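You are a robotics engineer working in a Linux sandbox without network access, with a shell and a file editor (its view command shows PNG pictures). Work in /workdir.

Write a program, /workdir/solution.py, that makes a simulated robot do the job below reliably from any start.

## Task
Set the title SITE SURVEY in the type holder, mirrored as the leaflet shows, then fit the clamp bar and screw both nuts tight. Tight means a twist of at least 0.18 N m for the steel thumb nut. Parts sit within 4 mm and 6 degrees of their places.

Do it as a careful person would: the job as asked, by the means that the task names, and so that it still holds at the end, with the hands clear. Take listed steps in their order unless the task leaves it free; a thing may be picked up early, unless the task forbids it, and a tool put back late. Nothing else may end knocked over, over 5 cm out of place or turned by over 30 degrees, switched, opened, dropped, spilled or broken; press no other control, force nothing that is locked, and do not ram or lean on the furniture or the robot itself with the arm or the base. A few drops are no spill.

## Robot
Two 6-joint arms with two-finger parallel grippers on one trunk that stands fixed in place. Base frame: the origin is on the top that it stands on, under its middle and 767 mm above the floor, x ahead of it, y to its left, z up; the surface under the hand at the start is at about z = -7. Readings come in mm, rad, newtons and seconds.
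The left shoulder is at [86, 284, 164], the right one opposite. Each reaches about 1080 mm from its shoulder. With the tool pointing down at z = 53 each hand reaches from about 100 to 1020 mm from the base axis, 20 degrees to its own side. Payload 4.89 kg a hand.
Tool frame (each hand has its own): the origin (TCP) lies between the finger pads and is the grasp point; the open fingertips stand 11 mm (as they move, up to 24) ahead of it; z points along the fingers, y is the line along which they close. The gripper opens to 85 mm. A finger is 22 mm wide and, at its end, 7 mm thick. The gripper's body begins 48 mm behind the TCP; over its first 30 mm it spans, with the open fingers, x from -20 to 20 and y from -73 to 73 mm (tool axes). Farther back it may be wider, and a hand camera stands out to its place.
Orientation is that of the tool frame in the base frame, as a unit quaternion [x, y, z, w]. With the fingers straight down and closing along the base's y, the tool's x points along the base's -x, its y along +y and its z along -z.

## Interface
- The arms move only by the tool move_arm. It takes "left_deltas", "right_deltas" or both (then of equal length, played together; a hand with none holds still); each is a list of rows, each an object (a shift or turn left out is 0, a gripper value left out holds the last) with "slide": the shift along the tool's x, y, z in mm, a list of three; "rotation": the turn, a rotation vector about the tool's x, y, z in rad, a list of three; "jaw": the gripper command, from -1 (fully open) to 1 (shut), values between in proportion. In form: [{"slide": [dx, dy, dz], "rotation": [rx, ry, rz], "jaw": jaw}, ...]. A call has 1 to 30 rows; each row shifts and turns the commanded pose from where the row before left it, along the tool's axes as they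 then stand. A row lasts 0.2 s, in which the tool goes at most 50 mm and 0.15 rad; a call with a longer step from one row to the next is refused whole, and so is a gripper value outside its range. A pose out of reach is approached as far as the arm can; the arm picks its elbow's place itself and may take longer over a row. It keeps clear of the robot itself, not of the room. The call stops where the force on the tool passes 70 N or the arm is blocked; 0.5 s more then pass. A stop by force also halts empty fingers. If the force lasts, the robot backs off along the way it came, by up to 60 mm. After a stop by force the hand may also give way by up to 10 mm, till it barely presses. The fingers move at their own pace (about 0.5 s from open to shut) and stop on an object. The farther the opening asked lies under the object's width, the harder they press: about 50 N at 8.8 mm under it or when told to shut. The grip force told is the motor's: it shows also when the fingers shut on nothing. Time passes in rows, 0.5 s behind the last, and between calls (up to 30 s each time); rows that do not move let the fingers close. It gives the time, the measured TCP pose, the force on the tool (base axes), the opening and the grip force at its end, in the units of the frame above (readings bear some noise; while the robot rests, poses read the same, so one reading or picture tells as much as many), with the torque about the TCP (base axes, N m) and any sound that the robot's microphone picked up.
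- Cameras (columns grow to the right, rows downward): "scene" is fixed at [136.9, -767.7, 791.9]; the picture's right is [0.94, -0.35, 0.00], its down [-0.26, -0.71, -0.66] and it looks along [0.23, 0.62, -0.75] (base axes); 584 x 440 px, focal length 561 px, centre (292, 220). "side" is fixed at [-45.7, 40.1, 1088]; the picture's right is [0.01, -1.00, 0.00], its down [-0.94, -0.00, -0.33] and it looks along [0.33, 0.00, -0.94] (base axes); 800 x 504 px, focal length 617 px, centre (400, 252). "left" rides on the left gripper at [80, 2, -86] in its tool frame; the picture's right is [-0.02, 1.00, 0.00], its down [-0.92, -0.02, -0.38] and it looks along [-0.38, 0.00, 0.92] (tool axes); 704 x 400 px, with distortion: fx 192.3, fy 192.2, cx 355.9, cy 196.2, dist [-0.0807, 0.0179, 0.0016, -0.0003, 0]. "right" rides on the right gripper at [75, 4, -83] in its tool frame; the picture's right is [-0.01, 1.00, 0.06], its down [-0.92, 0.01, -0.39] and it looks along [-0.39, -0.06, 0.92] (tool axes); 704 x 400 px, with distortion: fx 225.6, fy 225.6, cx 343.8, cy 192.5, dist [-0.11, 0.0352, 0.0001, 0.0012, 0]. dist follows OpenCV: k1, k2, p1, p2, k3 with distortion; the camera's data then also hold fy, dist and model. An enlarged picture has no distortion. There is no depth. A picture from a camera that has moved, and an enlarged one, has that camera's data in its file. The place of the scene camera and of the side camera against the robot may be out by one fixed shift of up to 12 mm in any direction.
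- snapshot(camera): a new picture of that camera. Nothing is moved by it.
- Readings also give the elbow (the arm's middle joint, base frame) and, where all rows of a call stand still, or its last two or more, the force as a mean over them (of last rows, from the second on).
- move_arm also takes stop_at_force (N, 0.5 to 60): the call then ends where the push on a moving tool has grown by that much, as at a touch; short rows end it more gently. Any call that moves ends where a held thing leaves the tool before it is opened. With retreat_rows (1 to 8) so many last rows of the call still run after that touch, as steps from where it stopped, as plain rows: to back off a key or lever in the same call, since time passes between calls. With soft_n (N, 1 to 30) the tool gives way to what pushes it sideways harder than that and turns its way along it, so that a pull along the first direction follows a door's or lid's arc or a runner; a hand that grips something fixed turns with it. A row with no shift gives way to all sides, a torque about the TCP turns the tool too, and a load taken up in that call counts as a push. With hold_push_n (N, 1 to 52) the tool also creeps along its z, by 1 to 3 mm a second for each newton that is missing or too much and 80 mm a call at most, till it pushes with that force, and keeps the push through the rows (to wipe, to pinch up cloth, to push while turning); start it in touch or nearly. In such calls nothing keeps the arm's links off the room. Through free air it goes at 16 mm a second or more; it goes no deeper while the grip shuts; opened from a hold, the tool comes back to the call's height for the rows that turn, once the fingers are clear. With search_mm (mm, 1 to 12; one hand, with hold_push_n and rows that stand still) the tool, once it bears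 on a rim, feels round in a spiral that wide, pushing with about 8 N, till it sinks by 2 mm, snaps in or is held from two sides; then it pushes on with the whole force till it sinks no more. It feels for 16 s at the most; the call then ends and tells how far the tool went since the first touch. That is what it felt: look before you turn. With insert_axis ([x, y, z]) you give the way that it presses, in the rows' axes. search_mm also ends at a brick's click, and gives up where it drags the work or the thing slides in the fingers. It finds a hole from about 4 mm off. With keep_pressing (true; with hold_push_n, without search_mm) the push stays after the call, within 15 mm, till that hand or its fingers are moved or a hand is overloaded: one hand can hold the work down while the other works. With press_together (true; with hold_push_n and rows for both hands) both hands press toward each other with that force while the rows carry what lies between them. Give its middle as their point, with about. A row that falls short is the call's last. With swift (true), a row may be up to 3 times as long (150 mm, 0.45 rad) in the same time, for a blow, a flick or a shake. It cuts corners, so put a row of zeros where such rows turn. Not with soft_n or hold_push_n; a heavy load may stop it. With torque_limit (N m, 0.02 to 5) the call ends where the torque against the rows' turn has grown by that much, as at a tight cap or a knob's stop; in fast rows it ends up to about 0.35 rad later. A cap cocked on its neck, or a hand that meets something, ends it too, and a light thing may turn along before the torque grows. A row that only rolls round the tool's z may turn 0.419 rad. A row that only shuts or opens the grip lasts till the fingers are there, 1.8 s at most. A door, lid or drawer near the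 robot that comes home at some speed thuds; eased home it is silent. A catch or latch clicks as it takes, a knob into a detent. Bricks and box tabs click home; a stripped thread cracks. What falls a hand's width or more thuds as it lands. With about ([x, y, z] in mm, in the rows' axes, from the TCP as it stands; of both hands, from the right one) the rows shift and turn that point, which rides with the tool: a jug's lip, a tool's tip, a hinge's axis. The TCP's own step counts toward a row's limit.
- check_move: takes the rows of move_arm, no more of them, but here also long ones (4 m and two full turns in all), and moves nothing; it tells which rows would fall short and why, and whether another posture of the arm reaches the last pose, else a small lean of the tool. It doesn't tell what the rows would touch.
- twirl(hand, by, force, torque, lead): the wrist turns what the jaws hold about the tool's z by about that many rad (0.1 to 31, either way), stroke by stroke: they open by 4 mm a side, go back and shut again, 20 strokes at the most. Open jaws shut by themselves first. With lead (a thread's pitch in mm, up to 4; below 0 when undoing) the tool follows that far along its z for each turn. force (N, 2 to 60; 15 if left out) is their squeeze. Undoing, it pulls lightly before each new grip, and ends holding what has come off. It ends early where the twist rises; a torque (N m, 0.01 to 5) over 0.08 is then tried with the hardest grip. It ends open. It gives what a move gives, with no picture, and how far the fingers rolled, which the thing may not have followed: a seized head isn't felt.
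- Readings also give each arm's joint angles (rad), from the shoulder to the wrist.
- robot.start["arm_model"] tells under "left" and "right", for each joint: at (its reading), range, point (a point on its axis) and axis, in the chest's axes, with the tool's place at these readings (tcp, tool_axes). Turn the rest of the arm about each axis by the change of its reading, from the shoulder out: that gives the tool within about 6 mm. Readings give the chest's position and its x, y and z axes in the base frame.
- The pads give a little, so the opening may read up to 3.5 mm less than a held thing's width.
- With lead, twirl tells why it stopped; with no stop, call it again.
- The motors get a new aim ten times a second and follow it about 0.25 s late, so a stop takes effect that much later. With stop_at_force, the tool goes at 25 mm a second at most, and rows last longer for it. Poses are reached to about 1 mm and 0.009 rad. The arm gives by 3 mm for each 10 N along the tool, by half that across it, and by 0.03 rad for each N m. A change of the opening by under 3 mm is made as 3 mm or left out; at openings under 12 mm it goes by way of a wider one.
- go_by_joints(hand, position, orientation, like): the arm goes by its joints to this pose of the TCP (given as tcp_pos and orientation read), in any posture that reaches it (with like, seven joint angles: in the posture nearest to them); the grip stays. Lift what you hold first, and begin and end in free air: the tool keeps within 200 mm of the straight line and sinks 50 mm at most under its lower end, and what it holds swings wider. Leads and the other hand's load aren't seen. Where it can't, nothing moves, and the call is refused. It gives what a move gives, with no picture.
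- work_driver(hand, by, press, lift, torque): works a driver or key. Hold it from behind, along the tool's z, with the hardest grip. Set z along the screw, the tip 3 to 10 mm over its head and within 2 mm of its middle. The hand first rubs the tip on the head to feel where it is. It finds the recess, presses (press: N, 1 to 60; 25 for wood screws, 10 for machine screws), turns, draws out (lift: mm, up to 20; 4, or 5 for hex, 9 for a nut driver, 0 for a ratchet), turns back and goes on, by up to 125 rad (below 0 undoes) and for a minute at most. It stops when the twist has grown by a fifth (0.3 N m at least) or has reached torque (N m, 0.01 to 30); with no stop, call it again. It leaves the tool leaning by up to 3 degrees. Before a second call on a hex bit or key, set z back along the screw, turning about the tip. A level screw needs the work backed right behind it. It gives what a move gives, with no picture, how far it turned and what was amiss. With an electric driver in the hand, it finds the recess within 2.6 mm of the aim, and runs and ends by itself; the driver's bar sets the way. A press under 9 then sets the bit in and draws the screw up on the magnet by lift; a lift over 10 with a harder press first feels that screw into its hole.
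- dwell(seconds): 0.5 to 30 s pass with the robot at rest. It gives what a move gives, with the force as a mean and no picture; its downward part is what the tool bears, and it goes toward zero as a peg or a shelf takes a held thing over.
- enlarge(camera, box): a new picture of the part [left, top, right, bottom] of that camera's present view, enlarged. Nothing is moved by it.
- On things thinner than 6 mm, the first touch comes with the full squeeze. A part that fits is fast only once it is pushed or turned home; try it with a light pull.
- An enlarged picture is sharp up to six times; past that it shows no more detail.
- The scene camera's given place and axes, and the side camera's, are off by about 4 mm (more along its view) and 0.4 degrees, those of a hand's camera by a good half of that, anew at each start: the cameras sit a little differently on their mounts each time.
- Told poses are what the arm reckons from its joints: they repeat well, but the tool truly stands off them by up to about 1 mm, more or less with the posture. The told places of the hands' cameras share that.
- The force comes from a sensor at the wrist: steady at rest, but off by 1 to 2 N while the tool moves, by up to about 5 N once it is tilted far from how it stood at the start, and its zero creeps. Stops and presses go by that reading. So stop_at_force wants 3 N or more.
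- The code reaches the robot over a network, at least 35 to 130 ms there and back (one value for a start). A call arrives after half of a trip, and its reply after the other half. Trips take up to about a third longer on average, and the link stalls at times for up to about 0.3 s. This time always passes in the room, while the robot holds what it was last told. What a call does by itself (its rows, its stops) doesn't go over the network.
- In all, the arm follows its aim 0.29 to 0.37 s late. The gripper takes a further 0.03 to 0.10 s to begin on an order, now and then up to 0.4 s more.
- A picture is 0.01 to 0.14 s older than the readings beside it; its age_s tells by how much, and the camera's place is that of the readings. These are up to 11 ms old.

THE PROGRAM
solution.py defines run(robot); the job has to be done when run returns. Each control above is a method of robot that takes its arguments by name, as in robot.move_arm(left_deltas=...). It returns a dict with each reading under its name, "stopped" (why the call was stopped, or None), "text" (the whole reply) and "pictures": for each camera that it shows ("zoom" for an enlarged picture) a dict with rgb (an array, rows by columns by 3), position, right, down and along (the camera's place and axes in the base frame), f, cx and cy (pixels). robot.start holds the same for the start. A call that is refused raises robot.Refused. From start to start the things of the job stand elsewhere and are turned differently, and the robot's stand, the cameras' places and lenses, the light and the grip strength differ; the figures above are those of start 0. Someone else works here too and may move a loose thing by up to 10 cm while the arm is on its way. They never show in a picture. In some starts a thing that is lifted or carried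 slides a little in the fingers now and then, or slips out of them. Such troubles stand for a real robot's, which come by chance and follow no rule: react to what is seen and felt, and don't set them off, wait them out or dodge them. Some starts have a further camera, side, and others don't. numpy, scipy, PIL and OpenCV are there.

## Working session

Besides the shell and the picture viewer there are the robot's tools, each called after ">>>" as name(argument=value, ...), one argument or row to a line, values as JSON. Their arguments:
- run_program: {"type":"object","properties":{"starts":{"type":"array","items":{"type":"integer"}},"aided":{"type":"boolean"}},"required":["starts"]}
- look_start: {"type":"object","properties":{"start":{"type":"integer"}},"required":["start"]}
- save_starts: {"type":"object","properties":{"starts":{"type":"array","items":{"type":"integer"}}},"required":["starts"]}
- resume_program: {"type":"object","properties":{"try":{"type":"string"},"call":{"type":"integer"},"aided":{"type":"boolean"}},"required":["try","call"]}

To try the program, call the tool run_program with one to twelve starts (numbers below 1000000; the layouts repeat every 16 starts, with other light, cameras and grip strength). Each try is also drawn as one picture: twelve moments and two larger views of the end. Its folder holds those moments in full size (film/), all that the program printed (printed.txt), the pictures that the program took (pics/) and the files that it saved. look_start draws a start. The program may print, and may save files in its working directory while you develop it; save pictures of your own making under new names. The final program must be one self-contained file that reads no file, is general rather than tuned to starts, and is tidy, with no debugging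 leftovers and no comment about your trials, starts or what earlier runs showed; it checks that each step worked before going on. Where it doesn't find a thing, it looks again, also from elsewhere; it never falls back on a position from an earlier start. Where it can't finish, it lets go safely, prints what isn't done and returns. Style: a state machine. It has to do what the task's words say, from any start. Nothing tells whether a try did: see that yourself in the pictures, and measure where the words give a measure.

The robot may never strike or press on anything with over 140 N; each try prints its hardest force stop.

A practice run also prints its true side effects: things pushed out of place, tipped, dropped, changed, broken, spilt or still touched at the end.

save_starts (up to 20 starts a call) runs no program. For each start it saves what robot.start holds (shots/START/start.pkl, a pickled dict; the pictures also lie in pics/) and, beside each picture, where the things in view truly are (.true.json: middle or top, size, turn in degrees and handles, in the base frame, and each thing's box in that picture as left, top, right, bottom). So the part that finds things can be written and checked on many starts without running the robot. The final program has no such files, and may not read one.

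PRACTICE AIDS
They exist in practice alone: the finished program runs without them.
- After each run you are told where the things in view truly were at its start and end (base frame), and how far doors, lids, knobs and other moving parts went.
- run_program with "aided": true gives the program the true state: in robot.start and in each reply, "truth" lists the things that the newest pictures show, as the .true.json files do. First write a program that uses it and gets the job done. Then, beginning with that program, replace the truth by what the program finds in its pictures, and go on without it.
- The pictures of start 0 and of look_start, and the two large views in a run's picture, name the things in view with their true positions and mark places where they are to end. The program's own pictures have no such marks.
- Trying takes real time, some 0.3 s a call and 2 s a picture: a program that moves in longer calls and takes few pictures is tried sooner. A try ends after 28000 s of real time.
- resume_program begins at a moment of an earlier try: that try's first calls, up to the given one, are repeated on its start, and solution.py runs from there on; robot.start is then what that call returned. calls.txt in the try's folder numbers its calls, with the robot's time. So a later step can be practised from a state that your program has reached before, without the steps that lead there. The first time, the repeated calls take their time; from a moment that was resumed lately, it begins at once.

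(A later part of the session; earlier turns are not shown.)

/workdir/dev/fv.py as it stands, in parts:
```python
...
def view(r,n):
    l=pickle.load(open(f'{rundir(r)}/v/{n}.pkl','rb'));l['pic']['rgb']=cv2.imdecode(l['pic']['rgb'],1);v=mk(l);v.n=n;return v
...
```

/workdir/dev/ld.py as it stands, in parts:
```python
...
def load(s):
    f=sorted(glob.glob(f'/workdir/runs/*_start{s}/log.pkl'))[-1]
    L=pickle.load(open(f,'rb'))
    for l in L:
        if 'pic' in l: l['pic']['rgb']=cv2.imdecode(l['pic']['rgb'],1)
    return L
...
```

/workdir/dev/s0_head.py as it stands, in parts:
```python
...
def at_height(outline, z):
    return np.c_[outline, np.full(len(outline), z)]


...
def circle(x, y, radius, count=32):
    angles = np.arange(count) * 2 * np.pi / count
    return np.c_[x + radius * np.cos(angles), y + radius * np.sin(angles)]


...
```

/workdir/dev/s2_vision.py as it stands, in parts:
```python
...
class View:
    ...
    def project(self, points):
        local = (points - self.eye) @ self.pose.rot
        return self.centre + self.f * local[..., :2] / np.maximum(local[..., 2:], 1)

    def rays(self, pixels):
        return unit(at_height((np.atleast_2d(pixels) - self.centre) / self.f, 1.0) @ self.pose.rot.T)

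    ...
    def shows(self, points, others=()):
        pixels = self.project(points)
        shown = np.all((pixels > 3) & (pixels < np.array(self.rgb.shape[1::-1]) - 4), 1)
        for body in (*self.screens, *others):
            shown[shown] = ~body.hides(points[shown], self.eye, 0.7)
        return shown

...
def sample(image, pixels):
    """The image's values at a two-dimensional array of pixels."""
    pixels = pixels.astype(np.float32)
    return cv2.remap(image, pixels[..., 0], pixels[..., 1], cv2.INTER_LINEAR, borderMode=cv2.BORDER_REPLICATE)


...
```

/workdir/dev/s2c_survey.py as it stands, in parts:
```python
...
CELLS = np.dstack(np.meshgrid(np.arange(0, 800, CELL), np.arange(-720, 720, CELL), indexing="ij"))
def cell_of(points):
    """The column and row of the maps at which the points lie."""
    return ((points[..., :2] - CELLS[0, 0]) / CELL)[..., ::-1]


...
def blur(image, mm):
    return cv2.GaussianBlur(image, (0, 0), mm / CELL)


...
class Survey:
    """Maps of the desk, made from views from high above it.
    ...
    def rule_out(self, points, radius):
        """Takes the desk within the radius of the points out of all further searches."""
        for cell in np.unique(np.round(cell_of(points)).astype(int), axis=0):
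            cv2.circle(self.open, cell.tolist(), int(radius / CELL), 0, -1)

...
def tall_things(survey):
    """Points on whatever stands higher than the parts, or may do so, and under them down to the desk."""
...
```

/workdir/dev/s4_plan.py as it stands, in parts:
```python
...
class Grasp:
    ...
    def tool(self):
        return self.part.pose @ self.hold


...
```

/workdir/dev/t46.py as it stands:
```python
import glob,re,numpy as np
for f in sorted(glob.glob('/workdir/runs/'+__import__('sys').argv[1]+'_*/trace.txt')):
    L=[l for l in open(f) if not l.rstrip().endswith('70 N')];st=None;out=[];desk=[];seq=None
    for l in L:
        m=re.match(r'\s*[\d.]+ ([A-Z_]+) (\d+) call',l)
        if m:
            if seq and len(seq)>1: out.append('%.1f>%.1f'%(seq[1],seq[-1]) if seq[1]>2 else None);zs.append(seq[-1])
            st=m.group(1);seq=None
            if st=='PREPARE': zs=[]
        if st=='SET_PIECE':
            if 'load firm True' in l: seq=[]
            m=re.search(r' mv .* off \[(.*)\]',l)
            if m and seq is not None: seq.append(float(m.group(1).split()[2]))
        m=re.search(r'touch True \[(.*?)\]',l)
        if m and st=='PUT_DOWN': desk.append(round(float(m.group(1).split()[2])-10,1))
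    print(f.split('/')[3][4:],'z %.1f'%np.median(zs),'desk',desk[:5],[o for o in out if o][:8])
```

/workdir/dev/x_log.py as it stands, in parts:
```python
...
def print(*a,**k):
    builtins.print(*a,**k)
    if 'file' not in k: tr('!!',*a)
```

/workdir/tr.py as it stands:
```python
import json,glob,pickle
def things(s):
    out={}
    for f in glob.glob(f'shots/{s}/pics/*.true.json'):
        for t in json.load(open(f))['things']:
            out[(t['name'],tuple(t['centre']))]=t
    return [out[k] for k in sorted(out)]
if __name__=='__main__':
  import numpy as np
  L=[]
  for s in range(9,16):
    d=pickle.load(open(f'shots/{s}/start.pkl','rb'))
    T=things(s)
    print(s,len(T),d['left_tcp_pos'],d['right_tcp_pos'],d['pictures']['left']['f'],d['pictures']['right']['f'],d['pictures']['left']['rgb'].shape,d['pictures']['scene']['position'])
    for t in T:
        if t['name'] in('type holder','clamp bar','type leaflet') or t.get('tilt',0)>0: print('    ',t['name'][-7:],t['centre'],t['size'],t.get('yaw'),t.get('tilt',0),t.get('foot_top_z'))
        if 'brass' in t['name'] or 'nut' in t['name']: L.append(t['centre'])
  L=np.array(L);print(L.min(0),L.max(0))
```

>>> run_program(
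  starts=[1076,1077,1079,1080,1084,1086,1087,1090,1098,1101],
)

```text
start 1076: the program ran to its end; ended at 1712 s after 1081 calls; force stops 0; side effects: none; picture: runs/038_start1076/film.png
truly, at the start (base frame, mm): type holder middle [314.0, 27.0, 8.0], turned -46.0 degrees; brass letter s middle [239.0, 323.0, 12.0], turned 6.0 degrees; brass letter i middle [360.0, -379.0, 6.0], turned 37.0 degrees; brass letter t middle [442.0, 165.0, 6.0], turned -39.0 degrees; brass letter e middle [430.0, 230.0, 6.0], turned 1.0 degrees; brass space middle [451.0, -269.0, 10.0], turned -58.0 degrees; brass letter s middle [265.0, -286.0, 12.0], turned 162.0 degrees; brass letter u middle [143.0, 277.0, 6.0], turned 2.0 degrees; brass letter r middle [167.0, -294.0, 6.0], turned -82.0 degrees; brass letter v middle [290.0, 335.0, 12.0], turned 26.0 degrees; brass letter e middle [281.0, 280.0, 12.0], turned 28.0 degrees; brass letter y middle [235.0, 252.0, 12.0], turned -143.0 degrees; clamp bar middle [307.0, -339.0, 17.0], turned -172.0 degrees; steel thumb nut middle [264.0, -191.0, 5.0], turned 59.0 degrees; steel thumb nut middle [301.0, -382.0, -1.0], turned 38.0 degrees; type leaflet middle [614.0, 65.0, 137.0], turned -95.0 degrees
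truly, at the end (base frame, mm): type holder middle [315.0, 24.0, 8.0], turned -46.0 degrees; brass letter s middle [374.0, -25.0, 17.0], turned -46.0 degrees; brass letter i middle [366.0, -17.0, 17.0], turned -46.0 degrees; brass letter t middle [357.0, -7.0, 17.0], turned -46.0 degrees; brass letter e middle [284.0, 69.0, 17.0], turned -46.0 degrees; brass space middle [338.0, 13.0, 15.0], turned -46.0 degrees; brass letter s middle [330.0, 22.0, 17.0], turned -46.0 degrees; brass letter u middle [319.0, 33.0, 17.0], turned -46.0 degrees; brass letter r middle [307.0, 45.0, 17.0], turned -46.0 degrees; brass letter v middle [295.0, 57.0, 17.0], turned -46.0 degrees; brass letter e middle [347.0, 3.0, 17.0], turned -46.0 degrees; brass letter y middle [272.0, 82.0, 17.0], turned -46.0 degrees; clamp bar middle [304.0, 15.0, 18.0], turned -46.0 degrees; steel thumb nut middle [225.0, 97.0, 22.0], turned 71.0 degrees; steel thumb nut middle [383.0, -69.0, 22.0], turned 70.0 degrees; brass letter n middle [324.0, 389.0, 12.0], turned -75.0 degrees
truly, parts that move: old report foot prong turns from 0 (shut) to 90 (open) degrees: 90 at the start, 90 to 90 on the way, 90 at the end; old report foot prong root turns from 0 (shut) to 75 (open) degrees: -0 at the start, -0 to -0 on the way, -0 at the end
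The letter E sits badly in the fingers and is taken anew.
PUT_DOWN: the left arm stopped: stopped in row 4 (left hand): the held thing left the tool; the commanded pose is now the measured one.
SET_PIECE: the left arm stopped: stopped in row 5 (left hand): the held thing left the tool; the commanded pose is now the measured one.
The title is set and clamped.

start 1077: the program ran to its end; ended at 1408 s after 857 calls; force stops 0; side effects: none; picture: runs/038_start1077/film.png
truly, at the start (base frame, mm): type holder middle [331.0, 72.0, 8.0], turned -126.0 degrees; brass letter s middle [433.0, 390.0, 6.0], turned -72.0 degrees; brass letter i middle [289.0, -105.0, 6.0], turned -104.0 degrees; brass letter t middle [498.0, -335.0, 12.0], turned 4.0 degrees; brass letter e middle [248.0, 235.0, 12.0], turned -3.0 degrees; brass space middle [403.0, -150.0, 10.0], turned -111.0 degrees; brass letter s middle [158.0, 231.0, 6.0], turned 173.0 degrees; brass letter u middle [155.0, 177.0, 6.0], turned -36.0 degrees; brass letter r middle [410.0, 287.0, 12.0], turned 47.0 degrees; brass letter v middle [364.0, 346.0, 12.0], turned 84.0 degrees; brass letter e middle [356.0, -178.0, 12.0], turned 102.0 degrees; brass letter y middle [185.0, 394.0, 12.0], turned 74.0 degrees; clamp bar middle [388.0, -309.0, 17.0], turned 5.0 degrees; steel thumb nut middle [255.0, -166.0, 5.0], turned -74.0 degrees; steel thumb nut middle [193.0, -122.0, -1.0], turned -146.0 degrees; brass letter l middle [453.0, -149.0, 12.0], turned -82.0 degrees
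truly, at the end (base frame, mm): type holder middle [330.0, 73.0, 8.0], turned -126.0 degrees; brass letter s middle [290.0, 3.0, 17.0], turned -126.0 degrees; brass letter i middle [298.0, 13.0, 17.0], turned 54.0 degrees; brass letter t middle [305.0, 24.0, 17.0], turned -126.0 degrees; brass letter e middle [370.0, 113.0, 17.0], turned -126.0 degrees; brass space middle [322.0, 47.0, 16.0], turned 54.0 degrees; brass letter s middle [330.0, 57.0, 17.0], turned -126.0 degrees; brass letter u middle [339.0, 70.0, 17.0], turned -126.0 degrees; brass letter r middle [350.0, 84.0, 17.0], turned -126.0 degrees; brass letter v middle [360.0, 99.0, 17.0], turned -126.0 degrees; brass letter e middle [315.0, 36.0, 17.0], turned -126.0 degrees; brass letter y middle [380.0, 127.0, 17.0], turned -126.0 degrees; clamp bar middle [318.0, 82.0, 18.0], turned -126.0 degrees; steel thumb nut middle [388.0, 178.0, 22.0], turned -99.0 degrees; steel thumb nut middle [247.0, -14.0, 22.0], turned 160.0 degrees; brass letter n middle [349.0, 428.0, 10.0], turned -80.0 degrees
The title is set and clamped.

start 1079: the program ran to its end; ended at 1209 s after 774 calls; force stops 0; side effects: none; picture: runs/038_start1079/film.png
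truly, at the start (base frame, mm): type holder middle [360.0, 3.0, 8.0], turned -11.0 degrees; brass letter s middle [271.0, 426.0, 5.0], turned -178.0 degrees; brass letter i middle [477.0, -163.0, 5.0], turned 145.0 degrees; brass letter t middle [533.0, 224.0, 5.0], turned 107.0 degrees; brass letter e middle [367.0, -250.0, 11.0], turned 153.0 degrees; brass space middle [272.0, 216.0, 9.0], turned 155.0 degrees; brass letter s middle [236.0, 186.0, 5.0], turned 23.0 degrees; brass letter u middle [551.0, 356.0, 5.0], turned 49.0 degrees; brass letter r middle [392.0, 314.0, 11.0], turned -106.0 degrees; brass letter v middle [406.0, -262.0, 11.0], turned -16.0 degrees; brass letter e middle [223.0, -336.0, 11.0], turned -104.0 degrees; brass letter y middle [302.0, 245.0, 11.0], turned -94.0 degrees; clamp bar middle [403.0, -366.0, 16.0], turned -50.0 degrees; steel thumb nut middle [302.0, -261.0, 5.0], turned 103.0 degrees; steel thumb nut middle [184.0, -179.0, -2.0], turned -50.0 degrees; type leaflet middle [663.0, -75.0, 129.0], turned -89.0 degrees
truly, at the end (base frame, mm): type holder middle [360.0, 2.0, 8.0], turned -11.0 degrees; brass letter s middle [437.0, -4.0, 16.0], turned -11.0 degrees; brass letter i middle [425.0, -2.0, 16.0], turned -11.0 degrees; brass letter t middle [412.0, 0.0, 16.0], turned -11.0 degrees; brass letter e middle [398.0, 3.0, 16.0], turned -11.0 degrees; brass space middle [385.0, 6.0, 14.0], turned 169.0 degrees; brass letter s middle [373.0, 8.0, 16.0], turned -11.0 degrees; brass letter u middle [358.0, 11.0, 16.0], turned -11.0 degrees; brass letter r middle [341.0, 14.0, 16.0], turned -11.0 degrees; brass letter v middle [324.0, 18.0, 16.0], turned -11.0 degrees; brass letter e middle [308.0, 21.0, 16.0], turned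 -11.0 degrees; brass letter y middle [291.0, 24.0, 16.0], turned -11.0 degrees; clamp bar middle [356.0, -13.0, 17.0], turned 169.0 degrees; steel thumb nut middle [243.0, 10.0, 21.0], turned -58.0 degrees; steel thumb nut middle [470.0, -35.0, 21.0], turned 143.0 degrees; brass letter n middle [466.0, 353.0, 11.0], turned -97.0 degrees
truly, parts that move: old report foot prong turns from 0 (shut) to 90 (open) degrees: 90 at the start, 90 to 90 on the way, 90 at the end
PICK: the letter E is not where it was.
The title is set and clamped.

start 1080: the program ran to its end; ended at 1308 s after 711 calls; force stops 0; side effects: none; picture: runs/038_start1080/film.png
truly, at the start (base frame, mm): type holder middle [318.0, -25.0, 7.0], turned -46.0 degrees; brass letter s middle [386.0, -238.0, 11.0], turned 172.0 degrees; brass letter i middle [500.0, -332.0, 11.0], turned -67.0 degrees; brass letter t middle [307.0, 225.0, 11.0], turned -174.0 degrees; brass letter e middle [310.0, 323.0, 11.0], turned 2.0 degrees; brass space middle [340.0, 280.0, 9.0], turned -85.0 degrees; brass letter s middle [516.0, 307.0, 4.0], turned 130.0 degrees; brass letter u middle [219.0, 333.0, 4.0], turned -180.0 degrees; brass letter r middle [198.0, -290.0, 4.0], turned 122.0 degrees; brass letter v middle [469.0, 254.0, 11.0], turned 74.0 degrees; brass letter e middle [469.0, -271.0, 11.0], turned -102.0 degrees; brass letter y middle [265.0, 284.0, 11.0], turned -127.0 degrees; clamp bar middle [390.0, -422.0, 14.0], turned 167.0 degrees; steel thumb nut middle [426.0, -348.0, 4.0], turned -51.0 degrees; steel thumb nut middle [465.0, -379.0, 4.0], turned 116.0 degrees; pencil middle [799.0, 373.0, 65.0], turned -2.0 degrees
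truly, at the end (base frame, mm): type holder middle [317.0, -27.0, 7.0], turned -46.0 degrees; brass letter s middle [332.0, -30.0, 16.0], turned -46.0 degrees; brass letter i middle [371.0, -70.0, 16.0], turned -46.0 degrees; brass letter t middle [361.0, -60.0, 16.0], turned -46.0 degrees; brass letter e middle [351.0, -49.0, 16.0], turned -46.0 degrees; brass space middle [341.0, -39.0, 14.0], turned 134.0 degrees; brass letter s middle [380.0, -79.0, 16.0], turned -46.0 degrees; brass letter u middle [320.0, -19.0, 16.0], turned -46.0 degrees; brass letter r middle [308.0, -6.0, 16.0], turned -46.0 degrees; brass letter v middle [295.0, 7.0, 16.0], turned -46.0 degrees; brass letter e middle [283.0, 20.0, 16.0], turned -46.0 degrees; brass letter y middle [270.0, 33.0, 16.0], turned -46.0 degrees; clamp bar middle [306.0, -39.0, 17.0], turned -46.0 degrees; steel thumb nut middle [221.0, 48.0, 21.0], turned 161.0 degrees; steel thumb nut middle [390.0, -125.0, 21.0], turned -58.0 degrees; clamp board middle [374.0, -306.0, -1.0], turned -103.0 degrees
The title is set and clamped.

start 1084: the program ran to its end; ended at 1891 s after 1182 calls; force stops 0; side effects: none; picture: runs/038_start1084/film.png
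truly, at the start (base frame, mm): type holder middle [351.0, 3.0, 12.0], turned 161.0 degrees; brass letter s middle [464.0, 110.0, 15.0], turned 21.0 degrees; brass letter i middle [317.0, -438.0, 9.0], turned 151.0 degrees; brass letter t middle [278.0, 271.0, 15.0], turned -167.0 degrees; brass letter e middle [201.0, 117.0, 9.0], turned -81.0 degrees; brass space middle [410.0, -440.0, 8.0], turned -156.0 degrees; brass letter s middle [389.0, 145.0, 15.0], turned 44.0 degrees; brass letter u middle [363.0, -335.0, 15.0], turned -67.0 degrees; brass letter r middle [460.0, 202.0, 15.0], turned -58.0 degrees; brass letter v middle [232.0, 283.0, 9.0], turned 9.0 degrees; brass letter e middle [242.0, -198.0, 9.0], turned 105.0 degrees; brass letter y middle [352.0, 154.0, 15.0], turned -49.0 degrees; clamp bar middle [214.0, -387.0, 11.0], turned -106.0 degrees; steel thumb nut middle [382.0, -291.0, 9.0], turned 12.0 degrees; steel thumb nut middle [466.0, -176.0, 4.0], turned -73.0 degrees; pencil middle [706.0, 373.0, 79.0], turned -37.0 degrees
truly, at the end (base frame, mm): type holder middle [335.0, 5.0, 12.0], turned 160.0 degrees; brass letter s middle [323.0, 1.0, 20.0], turned 160.0 degrees; brass letter i middle [277.0, 18.0, 20.0], turned -20.0 degrees; brass letter t middle [288.0, 14.0, 20.0], turned 160.0 degrees; brass letter e middle [301.0, 9.0, 20.0], turned 160.0 degrees; brass space middle [312.0, 5.0, 18.0], turned 160.0 degrees; brass letter s middle [267.0, 22.0, 20.0], turned 160.0 degrees; brass letter u middle [336.0, -4.0, 20.0], turned 160.0 degrees; brass letter r middle [351.0, -9.0, 20.0], turned 160.0 degrees; brass letter v middle [366.0, -15.0, 20.0], turned 160.0 degrees; brass letter e middle [380.0, -20.0, 20.0], turned 160.0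 degrees; brass letter y middle [395.0, -25.0, 20.0], turned 160.0 degrees; clamp bar middle [340.0, 18.0, 21.0], turned -21.0 degrees; steel thumb nut middle [438.0, -18.0, 24.0], turned -168.0 degrees; steel thumb nut middle [241.0, 54.0, 24.0], turned 118.0 degrees; punch lever middle [361.0, 670.0, 110.0], turned to -0.0 degrees (shut 0.0, open 25.0)
truly, parts that move: punch lever turns from 0 (shut) to 25 (open) degrees: -0 at the start, -0 to -0 on the way, -0 at the end
SET_PIECE: the left arm stopped: stopped in row 20 (left hand): the held thing left the tool; the commanded pose is now the measured one.
PICK: the letter S is not where it was.
SET_PIECE: the letter I does not go down into the channel.
SET_PIECE: the space does not go down into the channel.
The space sits badly in the fingers and is taken anew.
SET_PIECE: the space does not go down into the channel.
The letter U sits badly in the fingers and is taken anew.
The letter Y sits badly in the fingers and is taken anew.
The title is set and clamped.

start 1086: the program ran to its end; ended at 1692 s after 1110 calls; force stops 0; side effects: none; picture: runs/038_start1086/film.png
truly, at the start (base frame, mm): type holder middle [304.0, -27.0, 4.0], turned 111.0 degrees; brass letter s middle [398.0, 274.0, 1.0], turned -116.0 degrees; brass letter i middle [368.0, -256.0, 7.0], turned 159.0 degrees; brass letter t middle [298.0, 297.0, 7.0], turned -43.0 degrees; brass letter e middle [179.0, 191.0, 7.0], turned 86.0 degrees; brass space middle [195.0, -252.0, 0.0], turned -35.0 degrees; brass letter s middle [235.0, 189.0, 7.0], turned 84.0 degrees; brass letter u middle [183.0, 295.0, 7.0], turned -75.0 degrees; brass letter r middle [299.0, -174.0, -2.0], turned -50.0 degrees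; brass letter v middle [462.0, 197.0, 1.0], turned -31.0 degrees; brass letter e middle [205.0, -305.0, 1.0], turned 31.0 degrees; brass letter y middle [367.0, 130.0, 7.0], turned -179.0 degrees; clamp bar middle [454.0, -413.0, 8.0], turned 129.0 degrees; steel thumb nut middle [459.0, -277.0, 1.0], turned 69.0 degrees; steel thumb nut middle [410.0, -216.0, 1.0], turned 109.0 degrees; type leaflet middle [646.0, -84.0, 130.0], turned -89.0 degrees
truly, at the end (base frame, mm): type holder middle [302.0, -25.0, 4.0], turned 111.0 degrees; brass letter s middle [270.0, 37.0, 11.0], turned 111.0 degrees; brass letter i middle [274.0, 27.0, 11.0], turned -69.0 degrees; brass letter t middle [278.0, 16.0, 11.0], turned 111.0 degrees; brass letter e middle [283.0, 4.0, 11.0], turned 111.0 degrees; brass space middle [287.0, -7.0, 10.0], turned -69.0 degrees; brass letter s middle [291.0, -18.0, 11.0], turned 111.0 degrees; brass letter u middle [296.0, -31.0, 11.0], turned 111.0 degrees; brass letter r middle [301.0, -45.0, 11.0], turned 111.0 degrees; brass letter v middle [307.0, -60.0, 11.0], turned 111.0 degrees; brass letter e middle [312.0, -73.0, 11.0], turned 111.0 degrees; brass letter y middle [318.0, -88.0, 11.0], turned 111.0 degrees; clamp bar middle [314.0, -20.0, 12.0], turned 111.0 degrees; steel thumb nut middle [352.0, -117.0, 16.0], turned -72.0 degrees; steel thumb nut middle [277.0, 77.0, 16.0], turned -20.0 degrees; brass letter n middle [337.0, 311.0, 8.0], turned -83.0 degrees
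truly, parts that move: old report foot prong turns from 0 (shut) to 90 (open) degrees: 90 at the start, 90 to 90 on the way, 90 at the end
The letter E sits badly in the fingers and is taken anew.
PICK: the left arm stopped: stopped in row 3 (left hand): the held thing left the tool; the commanded pose is now the measured one.
SET_PIECE: the left arm stopped: stopped in row 9 (left hand): the held thing left the tool; the commanded pose is now the measured one.
PUT_DOWN: the right arm stopped: stopped in row 3 (right hand): the held thing left the tool; the commanded pose is now the measured one.
The title is set and clamped.

start 1087: the program ran to its end; ended at 1263 s after 759 calls; force stops 0; side effects: none; picture: runs/038_start1087/film.png
truly, at the start (base frame, mm): type holder middle [400.0, 60.0, 12.0], turned 157.0 degrees; brass letter s middle [338.0, 436.0, 16.0], turned 22.0 degrees; brass letter i middle [285.0, -300.0, 16.0], turned 133.0 degrees; brass letter t middle [480.0, -227.0, 16.0], turned -6.0 degrees; brass letter e middle [369.0, 235.0, 16.0], turned -95.0 degrees; brass space middle [250.0, -193.0, 14.0], turned -132.0 degrees; brass letter s middle [458.0, 394.0, 16.0], turned 11.0 degrees; brass letter u middle [433.0, 292.0, 16.0], turned -14.0 degrees; brass letter r middle [374.0, 391.0, 16.0], turned -159.0 degrees; brass letter v middle [283.0, 282.0, 16.0], turned -53.0 degrees; brass letter e middle [218.0, -209.0, 13.0], turned 118.0 degrees; brass letter y middle [426.0, 413.0, 16.0], turned 149.0 degrees; clamp bar middle [279.0, -345.0, 17.0], turned -6.0 degrees; steel thumb nut middle [278.0, -139.0, 9.0], turned -155.0 degrees; steel thumb nut middle [244.0, -242.0, 9.0], turned -86.0 degrees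; brass letter o middle [427.0, 232.0, 17.0], turned -108.0 degrees
truly, at the end (base frame, mm): type holder middle [397.0, 59.0, 12.0], turned 157.0 degrees; brass letter s middle [326.0, 80.0, 21.0], turned 157.0 degrees; brass letter i middle [337.0, 76.0, 21.0], turned 157.0 degrees; brass letter t middle [348.0, 71.0, 21.0], turned 157.0 degrees; brass letter e middle [361.0, 66.0, 21.0], turned 157.0 degrees; brass space middle [373.0, 61.0, 19.0], turned 157.0 degrees; brass letter s middle [384.0, 56.0, 21.0], turned 157.0 degrees; brass letter u middle [397.0, 50.0, 21.0], turned 157.0 degrees; brass letter r middle [412.0, 44.0, 21.0], turned 157.0 degrees; brass letter v middle [428.0, 38.0, 21.0], turned 157.0 degrees; brass letter e middle [442.0, 31.0, 21.0], turned 157.0 degrees; brass letter y middle [457.0, 25.0, 21.0], turned 157.0 degrees; clamp bar middle [403.0, 72.0, 21.0], turned -23.0 degrees; steel thumb nut middle [301.0, 115.0, 25.0], turned 51.0 degrees; steel thumb nut middle [505.0, 30.0, 25.0], turned 85.0 degrees; brass letter n middle [469.0, 366.0, 17.0], turned -106.0 degrees
The title is set and clamped.

start 1090: the program ran to its end; ended at 1769 s after 1107 calls; force stops 0; side effects: none; picture: runs/038_start1090/film.png
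truly, at the start (base frame, mm): type holder middle [369.0, -101.0, 7.0], turned 176.0 degrees; brass letter s middle [307.0, 337.0, 11.0], turned -84.0 degrees; brass letter i middle [481.0, -230.0, 11.0], turned -85.0 degrees; brass letter t middle [459.0, 241.0, 5.0], turned -43.0 degrees; brass letter e middle [290.0, 129.0, 11.0], turned 107.0 degrees; brass space middle [393.0, -200.0, 9.0], turned 51.0 degrees; brass letter s middle [472.0, 183.0, 5.0], turned -20.0 degrees; brass letter u middle [202.0, 93.0, 2.0], turned -129.0 degrees; brass letter r middle [188.0, -256.0, 5.0], turned -143.0 degrees; brass letter v middle [163.0, 154.0, 5.0], turned -121.0 degrees; brass letter e middle [345.0, -247.0, 11.0], turned -30.0 degrees; brass letter y middle [326.0, 198.0, 11.0], turned 79.0 degrees; clamp bar middle [346.0, -420.0, 8.0], turned 120.0 degrees; steel thumb nut middle [290.0, -215.0, 5.0], turned -40.0 degrees; steel thumb nut middle [464.0, -295.0, 5.0], turned 108.0 degrees; pencil middle [611.0, 375.0, 67.0], turned -22.0 degrees
truly, at the end (base frame, mm): type holder middle [364.0, -93.0, 7.0], turned 169.0 degrees; brass letter s middle [294.0, -87.0, 15.0], turned 169.0 degrees; brass letter i middle [305.0, -89.0, 15.0], turned -11.0 degrees; brass letter t middle [316.0, -91.0, 15.0], turned 169.0 degrees; brass letter e middle [330.0, -94.0, 15.0], turned 169.0 degrees; brass space middle [342.0, -96.0, 14.0], turned 169.0 degrees; brass letter s middle [353.0, -99.0, 15.0], turned 169.0 degrees; brass letter u middle [367.0, -102.0, 15.0], turned 169.0 degrees; brass letter r middle [382.0, -105.0, 15.0], turned 169.0 degrees; brass letter v middle [398.0, -108.0, 15.0], turned 169.0 degrees; brass letter e middle [413.0, -111.0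, 15.0], turned 169.0 degrees; brass letter y middle [429.0, -114.0, 15.0], turned 169.0 degrees; clamp bar middle [367.0, -80.0, 16.0], turned 169.0 degrees; steel thumb nut middle [262.0, -59.0, 20.0], turned 175.0 degrees; steel thumb nut middle [471.0, -100.0, 20.0], turned -23.0 degrees; brass letter n middle [382.0, 315.0, 12.0], turned -86.0 degrees
truly, parts that move: old report foot prong turns from 0 (shut) to 90 (open) degrees: 90 at the start, 90 to 90 on the way, 90 at the end; punch lever turns from 0 (shut) to 25 (open) degrees: -0 at the start, -0 to -0 on the way, -0 at the end
The letter I sits badly in the fingers and is taken anew.
SET_PIECE: the left arm stopped: stopped in row 9 (left hand): the held thing left the tool; the commanded pose is now the measured one.
SET_PIECE: the letter E does not show in the fingers.
The letter E sits badly in the fingers and is taken anew.
The letter E sits badly in the fingers and is taken anew.
The title is set and clamped.

start 1098: the program ran to its end; ended at 1480 s after 940 calls; force stops 0; side effects: none; picture: runs/038_start1098/film.png
truly, at the start (base frame, mm): type holder middle [451.0, 45.0, 11.0], turned -61.0 degrees; brass letter s middle [320.0, 372.0, 15.0], turned 24.0 degrees; brass letter i middle [197.0, -224.0, 8.0], turned -109.0 degrees; brass letter t middle [537.0, 281.0, 4.0], turned -9.0 degrees; brass letter e middle [370.0, 324.0, 15.0], turned -172.0 degrees; brass space middle [214.0, -109.0, 7.0], turned -126.0 degrees; brass letter s middle [289.0, 236.0, 15.0], turned -112.0 degrees; brass letter u middle [341.0, -283.0, 14.0], turned -176.0 degrees; brass letter r middle [517.0, -161.0, 7.0], turned -91.0 degrees; brass letter v middle [504.0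, 353.0, 15.0], turned 166.0 degrees; brass letter e middle [450.0, 371.0, 15.0], turned -5.0 degrees; brass letter y middle [230.0, 238.0, 8.0], turned -168.0 degrees; clamp bar middle [467.0, -327.0, 17.0], turned 19.0 degrees; steel thumb nut middle [448.0, -267.0, 8.0], turned -56.0 degrees; steel thumb nut middle [332.0, -189.0, 8.0], turned -155.0 degrees; type leaflet middle [680.0, -32.0, 134.0], turned -98.0 degrees
truly, at the end (base frame, mm): type holder middle [455.0, 39.0, 11.0], turned -62.0 degrees; brass letter s middle [497.0, -22.0, 19.0], turned -61.0 degrees; brass letter i middle [491.0, -12.0, 19.0], turned 119.0 degrees; brass letter t middle [486.0, -1.0, 19.0], turned -61.0 degrees; brass letter e middle [437.0, 89.0, 19.0], turned -62.0 degrees; brass space middle [473.0, 22.0, 18.0], turned -61.0 degrees; brass letter s middle [467.0, 33.0, 19.0], turned -62.0 degrees; brass letter u middle [460.0, 45.0, 19.0], turned -62.0 degrees; brass letter r middle [453.0, 60.0, 19.0], turned -62.0 degrees; brass letter v middle [445.0, 75.0, 19.0], turned -62.0 degrees; brass letter e middle [479.0, 11.0, 19.0], turned -61.0 degrees; brass letter y middle [429.0, 103.0, 19.0], turned -62.0 degrees; clamp bar middle [443.0, 32.0, 20.0], turned -62.0 degrees; steel thumb nut middle [390.0, 129.0, 24.0], turned 116.0 degrees; steel thumb nut middle [495.0, -65.0, 24.0], turned -14.0 degrees; cover letter middle [297.0, -569.0, -2.0], its own corners [[181.0, -701.0, -2.0], [397.0, -714.0, -2.0], [413.0, -436.0, -2.0], [198.0, -423.0, -3.0]], 100% lying open
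The letter S sits badly in the fingers and is taken anew.
PUT_DOWN: the right arm stopped: stopped in row 5 (right hand): the held thing left the tool; the commanded pose is now the measured one.
The title is set and clamped.

start 1101: the program ran to its end; ended at 1822 s after 1437 calls; force stops 0; side effects: none; picture: runs/038_start1101/film.png
truly, at the start (base frame, mm): type holder middle [383.0, 25.0, 11.0], turned -119.0 degrees; brass letter s middle [195.0, 277.0, 8.0], turned -75.0 degrees; brass letter i middle [527.0, -369.0, 8.0], turned 45.0 degrees; brass letter t middle [207.0, 421.0, 7.0], turned 4.0 degrees; brass letter e middle [496.0, 217.0, 4.0], turned -27.0 degrees; brass space middle [272.0, -293.0, 12.0], turned -96.0 degrees; brass letter s middle [411.0, 446.0, 8.0], turned -107.0 degrees; brass letter u middle [483.0, 328.0, 8.0], turned 29.0 degrees; brass letter r middle [256.0, 161.0, 14.0], turned -98.0 degrees; brass letter v middle [422.0, -183.0, 14.0], turned -18.0 degrees; brass letter e middle [325.0, -299.0, 14.0], turned -67.0 degrees; brass letter y middle [195.0, 142.0, 8.0], turned 171.0 degrees; clamp bar middle [381.0, -387.0, 12.0], turned -86.0 degrees; steel thumb nut middle [405.0, -168.0, 8.0], turned 50.0 degrees; steel thumb nut middle [246.0, -195.0, 8.0], turned -55.0 degrees; pencil middle [633.0, 425.0, 76.0], turned 32.0 degrees
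truly, at the end (base frame, mm): type holder middle [382.0, 23.0, 11.0], turned -119.0 degrees; brass letter s middle [140.0, 350.0, 8.0], turned -77.0 degrees; brass letter i middle [358.0, -35.0, 19.0], turned -119.0 degrees; brass letter t middle [364.0, -24.0, 19.0], turned -119.0 degrees; brass letter e middle [371.0, -12.0, 19.0], turned -119.0 degrees; brass space middle [377.0, -1.0, 17.0], turned 61.0 degrees; brass letter s middle [352.0, -45.0, 19.0], turned -119.0 degrees; brass letter u middle [483.0, 328.0, 8.0], turned 29.0 degrees; brass letter r middle [256.0, 161.0, 14.0], turned -98.0 degrees; brass letter v middle [422.0, -183.0, 14.0], turned -18.0 degrees; brass letter e middle [325.0, -299.0, 14.0], turned -67.0 degrees; brass letter y middle [195.0, 142.0, 8.0], turned 171.0 degrees; clamp bar middle [381.0, -387.0, 12.0], turned -86.0 degrees; steel thumb nut middle [405.0, -168.0, 8.0], turned 50.0 degrees; steel thumb nut middle [246.0, -195.0, 8.0], turned -55.0 degrees; brass letter n middle [403.0, 380.0, 14.0], turned -80.0 degrees
truly, parts that move: old report foot prong turns from 0 (shut) to 90 (open) degrees: 90 at the start, 90 to 90 on the way, 90 at the end
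Not in place: letter S, letter U, letter R, letter V, letter E, letter Y, clamp bar, thumb nut, thumb nut
```

```bash
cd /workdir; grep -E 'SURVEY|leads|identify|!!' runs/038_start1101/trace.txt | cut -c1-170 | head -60
```

```text
   5.8 SURVEY 0 call 2 cpu 1
  37.8   leads holder [(383, 27, 13, 0.97, 0.71), (376, 13, 4, 1.12, 0.69)]
  78.2   leads bar [(381, -386, 16, 1.0, 0.81), (384, -418, -2, 1.0, 0.48)]
 112.9   leads nut [(406, -166, 6, 1.0, 0.64), (246, -194, 6, 1.0, 0.57), (432, 232, 0, 1.0, 0.42), (474, -168, 0, 1.0, 0.38)]
 159.1   identify #11 [44, 45] 'I' at [ 526.8 -369.2    8.5] yaw 44.4 up [-0.  0.  1.] sc 0.996 score 0.94 0.43
 164.7   identify #12 [46, 47] ' ' at [ 479.2 -316.6   14.5] yaw -169.3 up [ 0.  1. -0.] sc 0.996 score 0.56 0.00
 168.8   identify #13 [46, 47, 48] ' ' at [ 483.  -317.2   -1.1] yaw -169.1 up [-0.41  0.03  0.91] sc 0.996 score 0.54 0.00
 173.2   identify #14 [46, 47, 48, 49] 'I' at [ 480.5 -324.2   -0.6] yaw -169.3 up [ 0. -0.  1.] sc 0.996 score 0.41 0.05
 179.6   identify #15 [50, 51] 'E' at [ 324.6 -299.3   14.2] yaw -66.6 up [-0. -0.  1.] sc 0.996 score 0.94 0.39
 191.4   identify #16 [52, 53] ' ' at [ 271.6 -293.1   13.5] yaw -95.7 up [-0. -0.  1.] sc 0.996 score 0.96 0.00
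 195.3   identify #17 [52, 53, 54] ' ' at [ 272.2 -293.2   13.4] yaw 83.4 up [-0. -0.  1.] sc 0.996 score 0.98 0.00
 201.7   identify #18 [55, 56] 'V' at [ 422.1 -183.2   14.1] yaw -17.8 up [0. 0. 1.] sc 0.996 score 0.99 0.45
 207.1   identify #19 [57, 58] 'L' at [ 473.3 -170.4   15.7] yaw -81.3 up [-0.  0.  1.] sc 0.975 score 0.90 0.41
 219.2   identify #20 [59, 60] 'Y' at [195.2 141.7   8. ] yaw 171.3 up [-0. -0.  1.] sc 0.996 score 0.96 0.43
 225.2   identify #21 [61, 62] 'R' at [255.5 161.   13.6] yaw -97.8 up [ 0. -0.  1.] sc 0.996 score 0.96 0.39
 231.2   identify #22 [63, 64] 'E' at [495.2 217.1   4. ] yaw 29.3 up [-1.  0.  0.] sc 0.996 score 0.99 0.07
 235.1   identify #23 [63, 64, 65] 'E' at [495.2 217.2   4.1] yaw 70.7 up [-1.  0.  0.] sc 0.996 score 1.00 0.10
 238.7   identify #24 [63, 64, 65, 66] 'E' at [495.2 217.3   4. ] yaw 129.0 up [-1.  0. -0.] sc 0.996 score 0.97 0.08
 244.3   identify #25 [67, 68] 'O' at [426.5 232.   14.9] yaw 98.3 up [0. 0. 1.] sc 1.018 score 0.97 0.43
 250.3   identify #26 [69, 70] ' ' at [205.4 279.4  -6.6] yaw -173.0 up [-0.99  0.01 -0.15] sc 0.996 score 0.31 0.00
 257.0   identify #27 [71, 72] 'U' at [483.3 327.9   7.6] yaw 29.3 up [-0. -0.  1.] sc 0.996 score 0.91 0.43
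 262.5   identify #28 [73, 74] 'Y' at [403.1 379.9  13.8] yaw 100.2 up [ 0. -0. -1.] sc 0.996 score 0.77 -0.15
 266.4   identify #29 [73, 74, 75] 'Y' at [403.1 379.9  13.7] yaw 100.6 up [ 0. -0. -1.] sc 0.996 score 0.76 -0.15
 275.7   identify #30 [73, 74, 75, 76] 'Y' at [402.6 379.8  14.3] yaw -79.8 up [-0. -0. -1.] sc 0.996 score 0.80 -0.13
 298.8   identify #31 [77, 78] 'T' at [207.3 420.1   7.1] yaw 3.1 up [ 0. -1. -0.] sc 0.996 score 0.93 0.22
 305.0   identify #32 [79, 80] 'S' at [411.1 446.3   7.7] yaw -106.7 up [-0.  0.  1.] sc 0.996 score 0.96 0.42
 305.0   leads unknown [(196, 276, 8, 1.0, 0.77), (338, -348, 8, 1.0, 0.21), (434, 88, 8, 1.0, 0.21)]
 311.6   identify #33 [81, 82] ' ' at [220.2 277.8  10.2] yaw -171.1 up [-0.06  0.02  1.  ] sc 0.996 score 0.44 0.00
 320.3   identify #34 [83, 84] ' ' at [ 338.4 -346.    14.8] yaw 11.2 up [-0.28 -0.95  0.11] sc 0.996 score 0.52 0.00
 328.2   identify #35 [83, 84, 85] ' ' at [ 349.8 -351.9    9.3] yaw -175.0 up [-0.54 -0.07  0.84] sc 0.996 score 0.38 0.00
 335.8   identify #36 [86, 87] ' ' at [437.4 106.4 -15.1] yaw 0.0 up [1. 0. 0.] sc 0.996 score 0.00 0.00
 442.9   identify #55 [101, 102] 'T' at [238.9  40.3   4.3] yaw -20.2 up [-1. -0.  0.] sc 0.996 score 0.97 0.08
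 452.1   identify #56 [101, 102, 103] 'T' at [239.   40.4   4. ] yaw 94.2 up [ 1.  0. -0.] sc 0.996 score 0.95 0.11
 456.6   identify #57 [101, 102, 103, 104] 'T' at [238.8  40.4   4.2] yaw -102.6 up [ 1. -0.  0.] sc 0.996 score 0.95 0.10
 489.3   identify #60 [107, 108] 'T' at [220.9   0.1   7.7] yaw 60.2 up [0. 0. 1.] sc 0.996 score 0.93 0.37
 545.2   identify #70 [116, 117] 'E' at [260.7  60.1   3.6] yaw -61.4 up [-1. -0.  0.] sc 0.996 score 1.00 0.08
 554.5   identify #71 [116, 117, 118] 'E' at [260.6  60.2   3.9] yaw -55.8 up [-1. -0.  0.] sc 0.996 score 0.99 0.07
 558.9   identify #72 [116, 117, 118, 119] 'E' at [260.5  60.2   3.9] yaw -103.5 up [-1. -0. -0.] sc 0.996 score 0.99 0.09
 590.3   identify #75 [122, 123] 'E' at [260.2  20.1   7.9] yaw -29.9 up [0. 0. 1.] sc 0.996 score 0.94 0.38
 645.8   identify #85 [131, 132] ' ' at [ 220.4 -100.1    7.3] yaw 89.6 up [ 0. -0.  1.] sc 0.996 score 0.92 0.00
 649.7   identify #86 [131, 132, 133] ' ' at [ 220.2 -100.     7.3] yaw 90.0 up [0. 0. 1.] sc 0.996 score 0.94 0.00
 678.7 SURVEY 5 call 477 cpu 134
 724.6   identify #95 [167, 168] 'N' at [403.  379.7  14. ] yaw -79.7 up [ 0. -0.  1.] sc 0.926 score 0.80 0.37
 733.0   identify #96 [169, 170] 'R' at [ 481.6 -312.8   15.1] yaw -169.2 up [ 0. -0. -1.] sc 0.996 score 0.51 -0.03
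 740.7   identify #97 [169, 170, 171] ' ' at [ 480.4 -321.8   -1.4] yaw 9.9 up [-0.35  0.94  0.01] sc 0.996 score 0.44 0.00
 740.7   leads unknown [(432, 86, 12, 1.0, 0.25), (406, 224, 12, 1.0, 0.17), (476, -322, 12, 1.0, 0.31)]
 748.1   identify #98 [172, 173] 'N' at [420.7  79.6  25. ] yaw 58.6 up [-0.27  0.09 -0.96] sc 0.986 score 0.41 -0.13
 758.7   identify #99 [174, 175] ' ' at [411.  229.8  14.6] yaw 8.3 up [ 0. -0.  1.] sc 0.996 score 0.49 0.00
 766.5   identify #100 [174, 175, 176] 'O' at [426.3 231.7  14.9] yaw -81.7 up [0. 0. 1.] sc 1.030 score 1.00 0.39
 777.9   identify #101 [177, 178] 'I' at [ 481.  -318.2    0.4] yaw -169.1 up [-0.2   0.04  0.98] sc 0.996 score 0.53 0.11
 785.6   identify #102 [177, 178, 179] 'I' at [ 483.3 -314.1   -1.8] yaw -169.1 up [-0.39 -0.    0.92] sc 0.996 score 0.45 0.01
 785.6 SURVEY 5 call 580 cpu 146
 835.1   identify #103 [208, 209] ' ' at [ 483.4 -311.4   11.1] yaw 11.4 up [-0. -1. -0.] sc 0.996 score 0.54 0.00
 842.9   identify #104 [208, 209, 210] ' ' at [ 480.2 -318.2   -1. ] yaw -170.2 up [0.33 0.06 0.94] sc 0.996 score 0.45 0.00
 842.9   leads unknown [(332, -348, 12, 1.0, 0.22), (208, 378, 12, 1.0, 0.14), (384, 376, 12, 1.0, 0.14), (432, 84, 12, 1.0, 0.26)]
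 848.9   identify #105 [211, 212] 'L' at [ 343.8 -357.6   27.5] yaw -168.7 up [ 0.22 -0.13  0.97] sc 0.992 score 0.49 0.06
 853.3   identify #106 [211, 212, 213] ' ' at [ 338.6 -354.7   -2.4] yaw -172.7 up [-0.4  -0.32  0.86] sc 0.996 score 0.43 0.00
 873.0   identify #107 [214, 215] ' ' at [213.1 379.6  15.1] yaw -5.9 up [-0.93 -0.15  0.35] sc 0.996 score 0.51 0.00
 876.9   identify #108 [214, 215, 216] ' ' at [215.7 365.1  13.3] yaw 10.5 up [-0.25  0.97  0.02] sc 0.996 score 0.37 0.00
 883.2   identify #109 [217, 218] 'V' at [400.9 378.7  17.1] yaw 10.3 up [-0.  0. -1.] sc 0.996 score 0.62 -0.09
```

```bash
cd /workdir; python3 dev/t46.py 038; cat dev/t22.py | head -8; cd dev; cat > t51.py <<'E'
from fv import *
import re
def surveys(run):
    n=len([f for f in glob.glob(f'/workdir/runs/{run}/v/*.pkl') if 'fit' not in f]);out=[];cur=[]
    for i in range(n):
        l=pickle.load(open(f'/workdir/runs/{run}/v/{i}.pkl','rb'))
        if l['tool'][1][2]>190:
            v=view(run,i)
            if v.eye[2]>320 and abs(v.rays([np.array(v.rgb.shape[1::-1])/2])[0]@v.tool.rot[:,0])<0.45: cur.append(v)
        elif cur: out.append(cur);cur=[]
    return [o for o in out if len(o)>20]
def mosaic(V,level=0):
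    img=np.zeros((*CELLS.shape[:2],3));W=np.zeros(CELLS.shape[:2])
    P=at_height(CELLS.reshape(-1,2),level)
    for v in V:
        sh=v.shows(P).reshape(W.shape);w=sh*np.exp(-((CELLS[...,1]-v.eye[1])/60)**2)
        c=sample(v.rgb,v.project(P.reshape(*W.shape,3)));m=w>W;img[m]=c[m];W[m]=w[m]
    return img.astype(np.uint8).copy()
if __name__=='__main__':
    SS=surveys(sys.argv[1]);print(len(SS));ims=[]
    for V in SS[:2]:
        S=Survey(V,8);img=mosaic(V);P=tall_things(S)
        S.rule_out(np.vstack([P]),12)
        for p in P[P[:,2]>40]: cv2.circle(img,np.round(cell_of(p)).astype(int).tolist(),1,(255,0,0),-1)
        b=np.uint8(np.clip(blur(S.brass,6)*400,0,255))
        ims.append(np.hstack([img[::-1,::-1],np.dstack([b]*3)[::-1,::-1]]))
    cv2.imwrite('/workdir/pics/a.png',np.vstack(ims)[...,::-1])
E
python3 t51.py 038_start1101
```

```text
start1076 z 0.6 desk [-0.8, 1.9, 0.5, -0.5, 0.7] []
start1077 z 0.8 desk [0.9, 0.4, 0.2, -0.2] []
start1079 z 1.3 desk [0.3, 1.4] ['2.8>2.8', '2.1>2.0']
start1080 z 0.6 desk [-0.5, 0.5, -0.8] ['2.1>0.9']
start1084 z 1.8 desk [-0.7, 2.0, 2.0, 3.5, 2.1] ['2.4>2.5', '2.0>1.8', '2.3>2.3', '2.2>3.1', '2.1>2.1']
start1086 z 1.2 desk [2.4, 0.4, 0.2, 0.4, 2.1] []
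start1087 z 0.9 desk [0.3, -0.1, -0.2, -1.1, 0.2] []
start1090 z 0.8 desk [-1.6, 0.6, -2.5, 0.8, -0.9] []
start1098 z 0.8 desk [-1.4, -0.6, 1.0, 0.7, 0.4] []
start1101 z 0.8 desk [-0.6, -1.0, 0.2, -0.2, 0.1] []
from fv import *
import time,os;sys.path.insert(0,'..');os.chdir('..')
from tr import things
class R: Refused=Exception
def bench(run):
    s=int(run.split('start')[1]);r=R();r.start=pickle.load(open(f'shots/{s}/start.pkl','rb'));b=Bench(r)
    n=getfit(run,1)[3][0].n
    V=[view(run,i) for i in range(n)];V=[v for v in V if v.pixels_per_mm(v.tool.pos)<0 or abs(v.rays([np.array(v.rgb.shape[1::-1])/2])[0]@v.tool.rot[:,0])<0.3]
8
```

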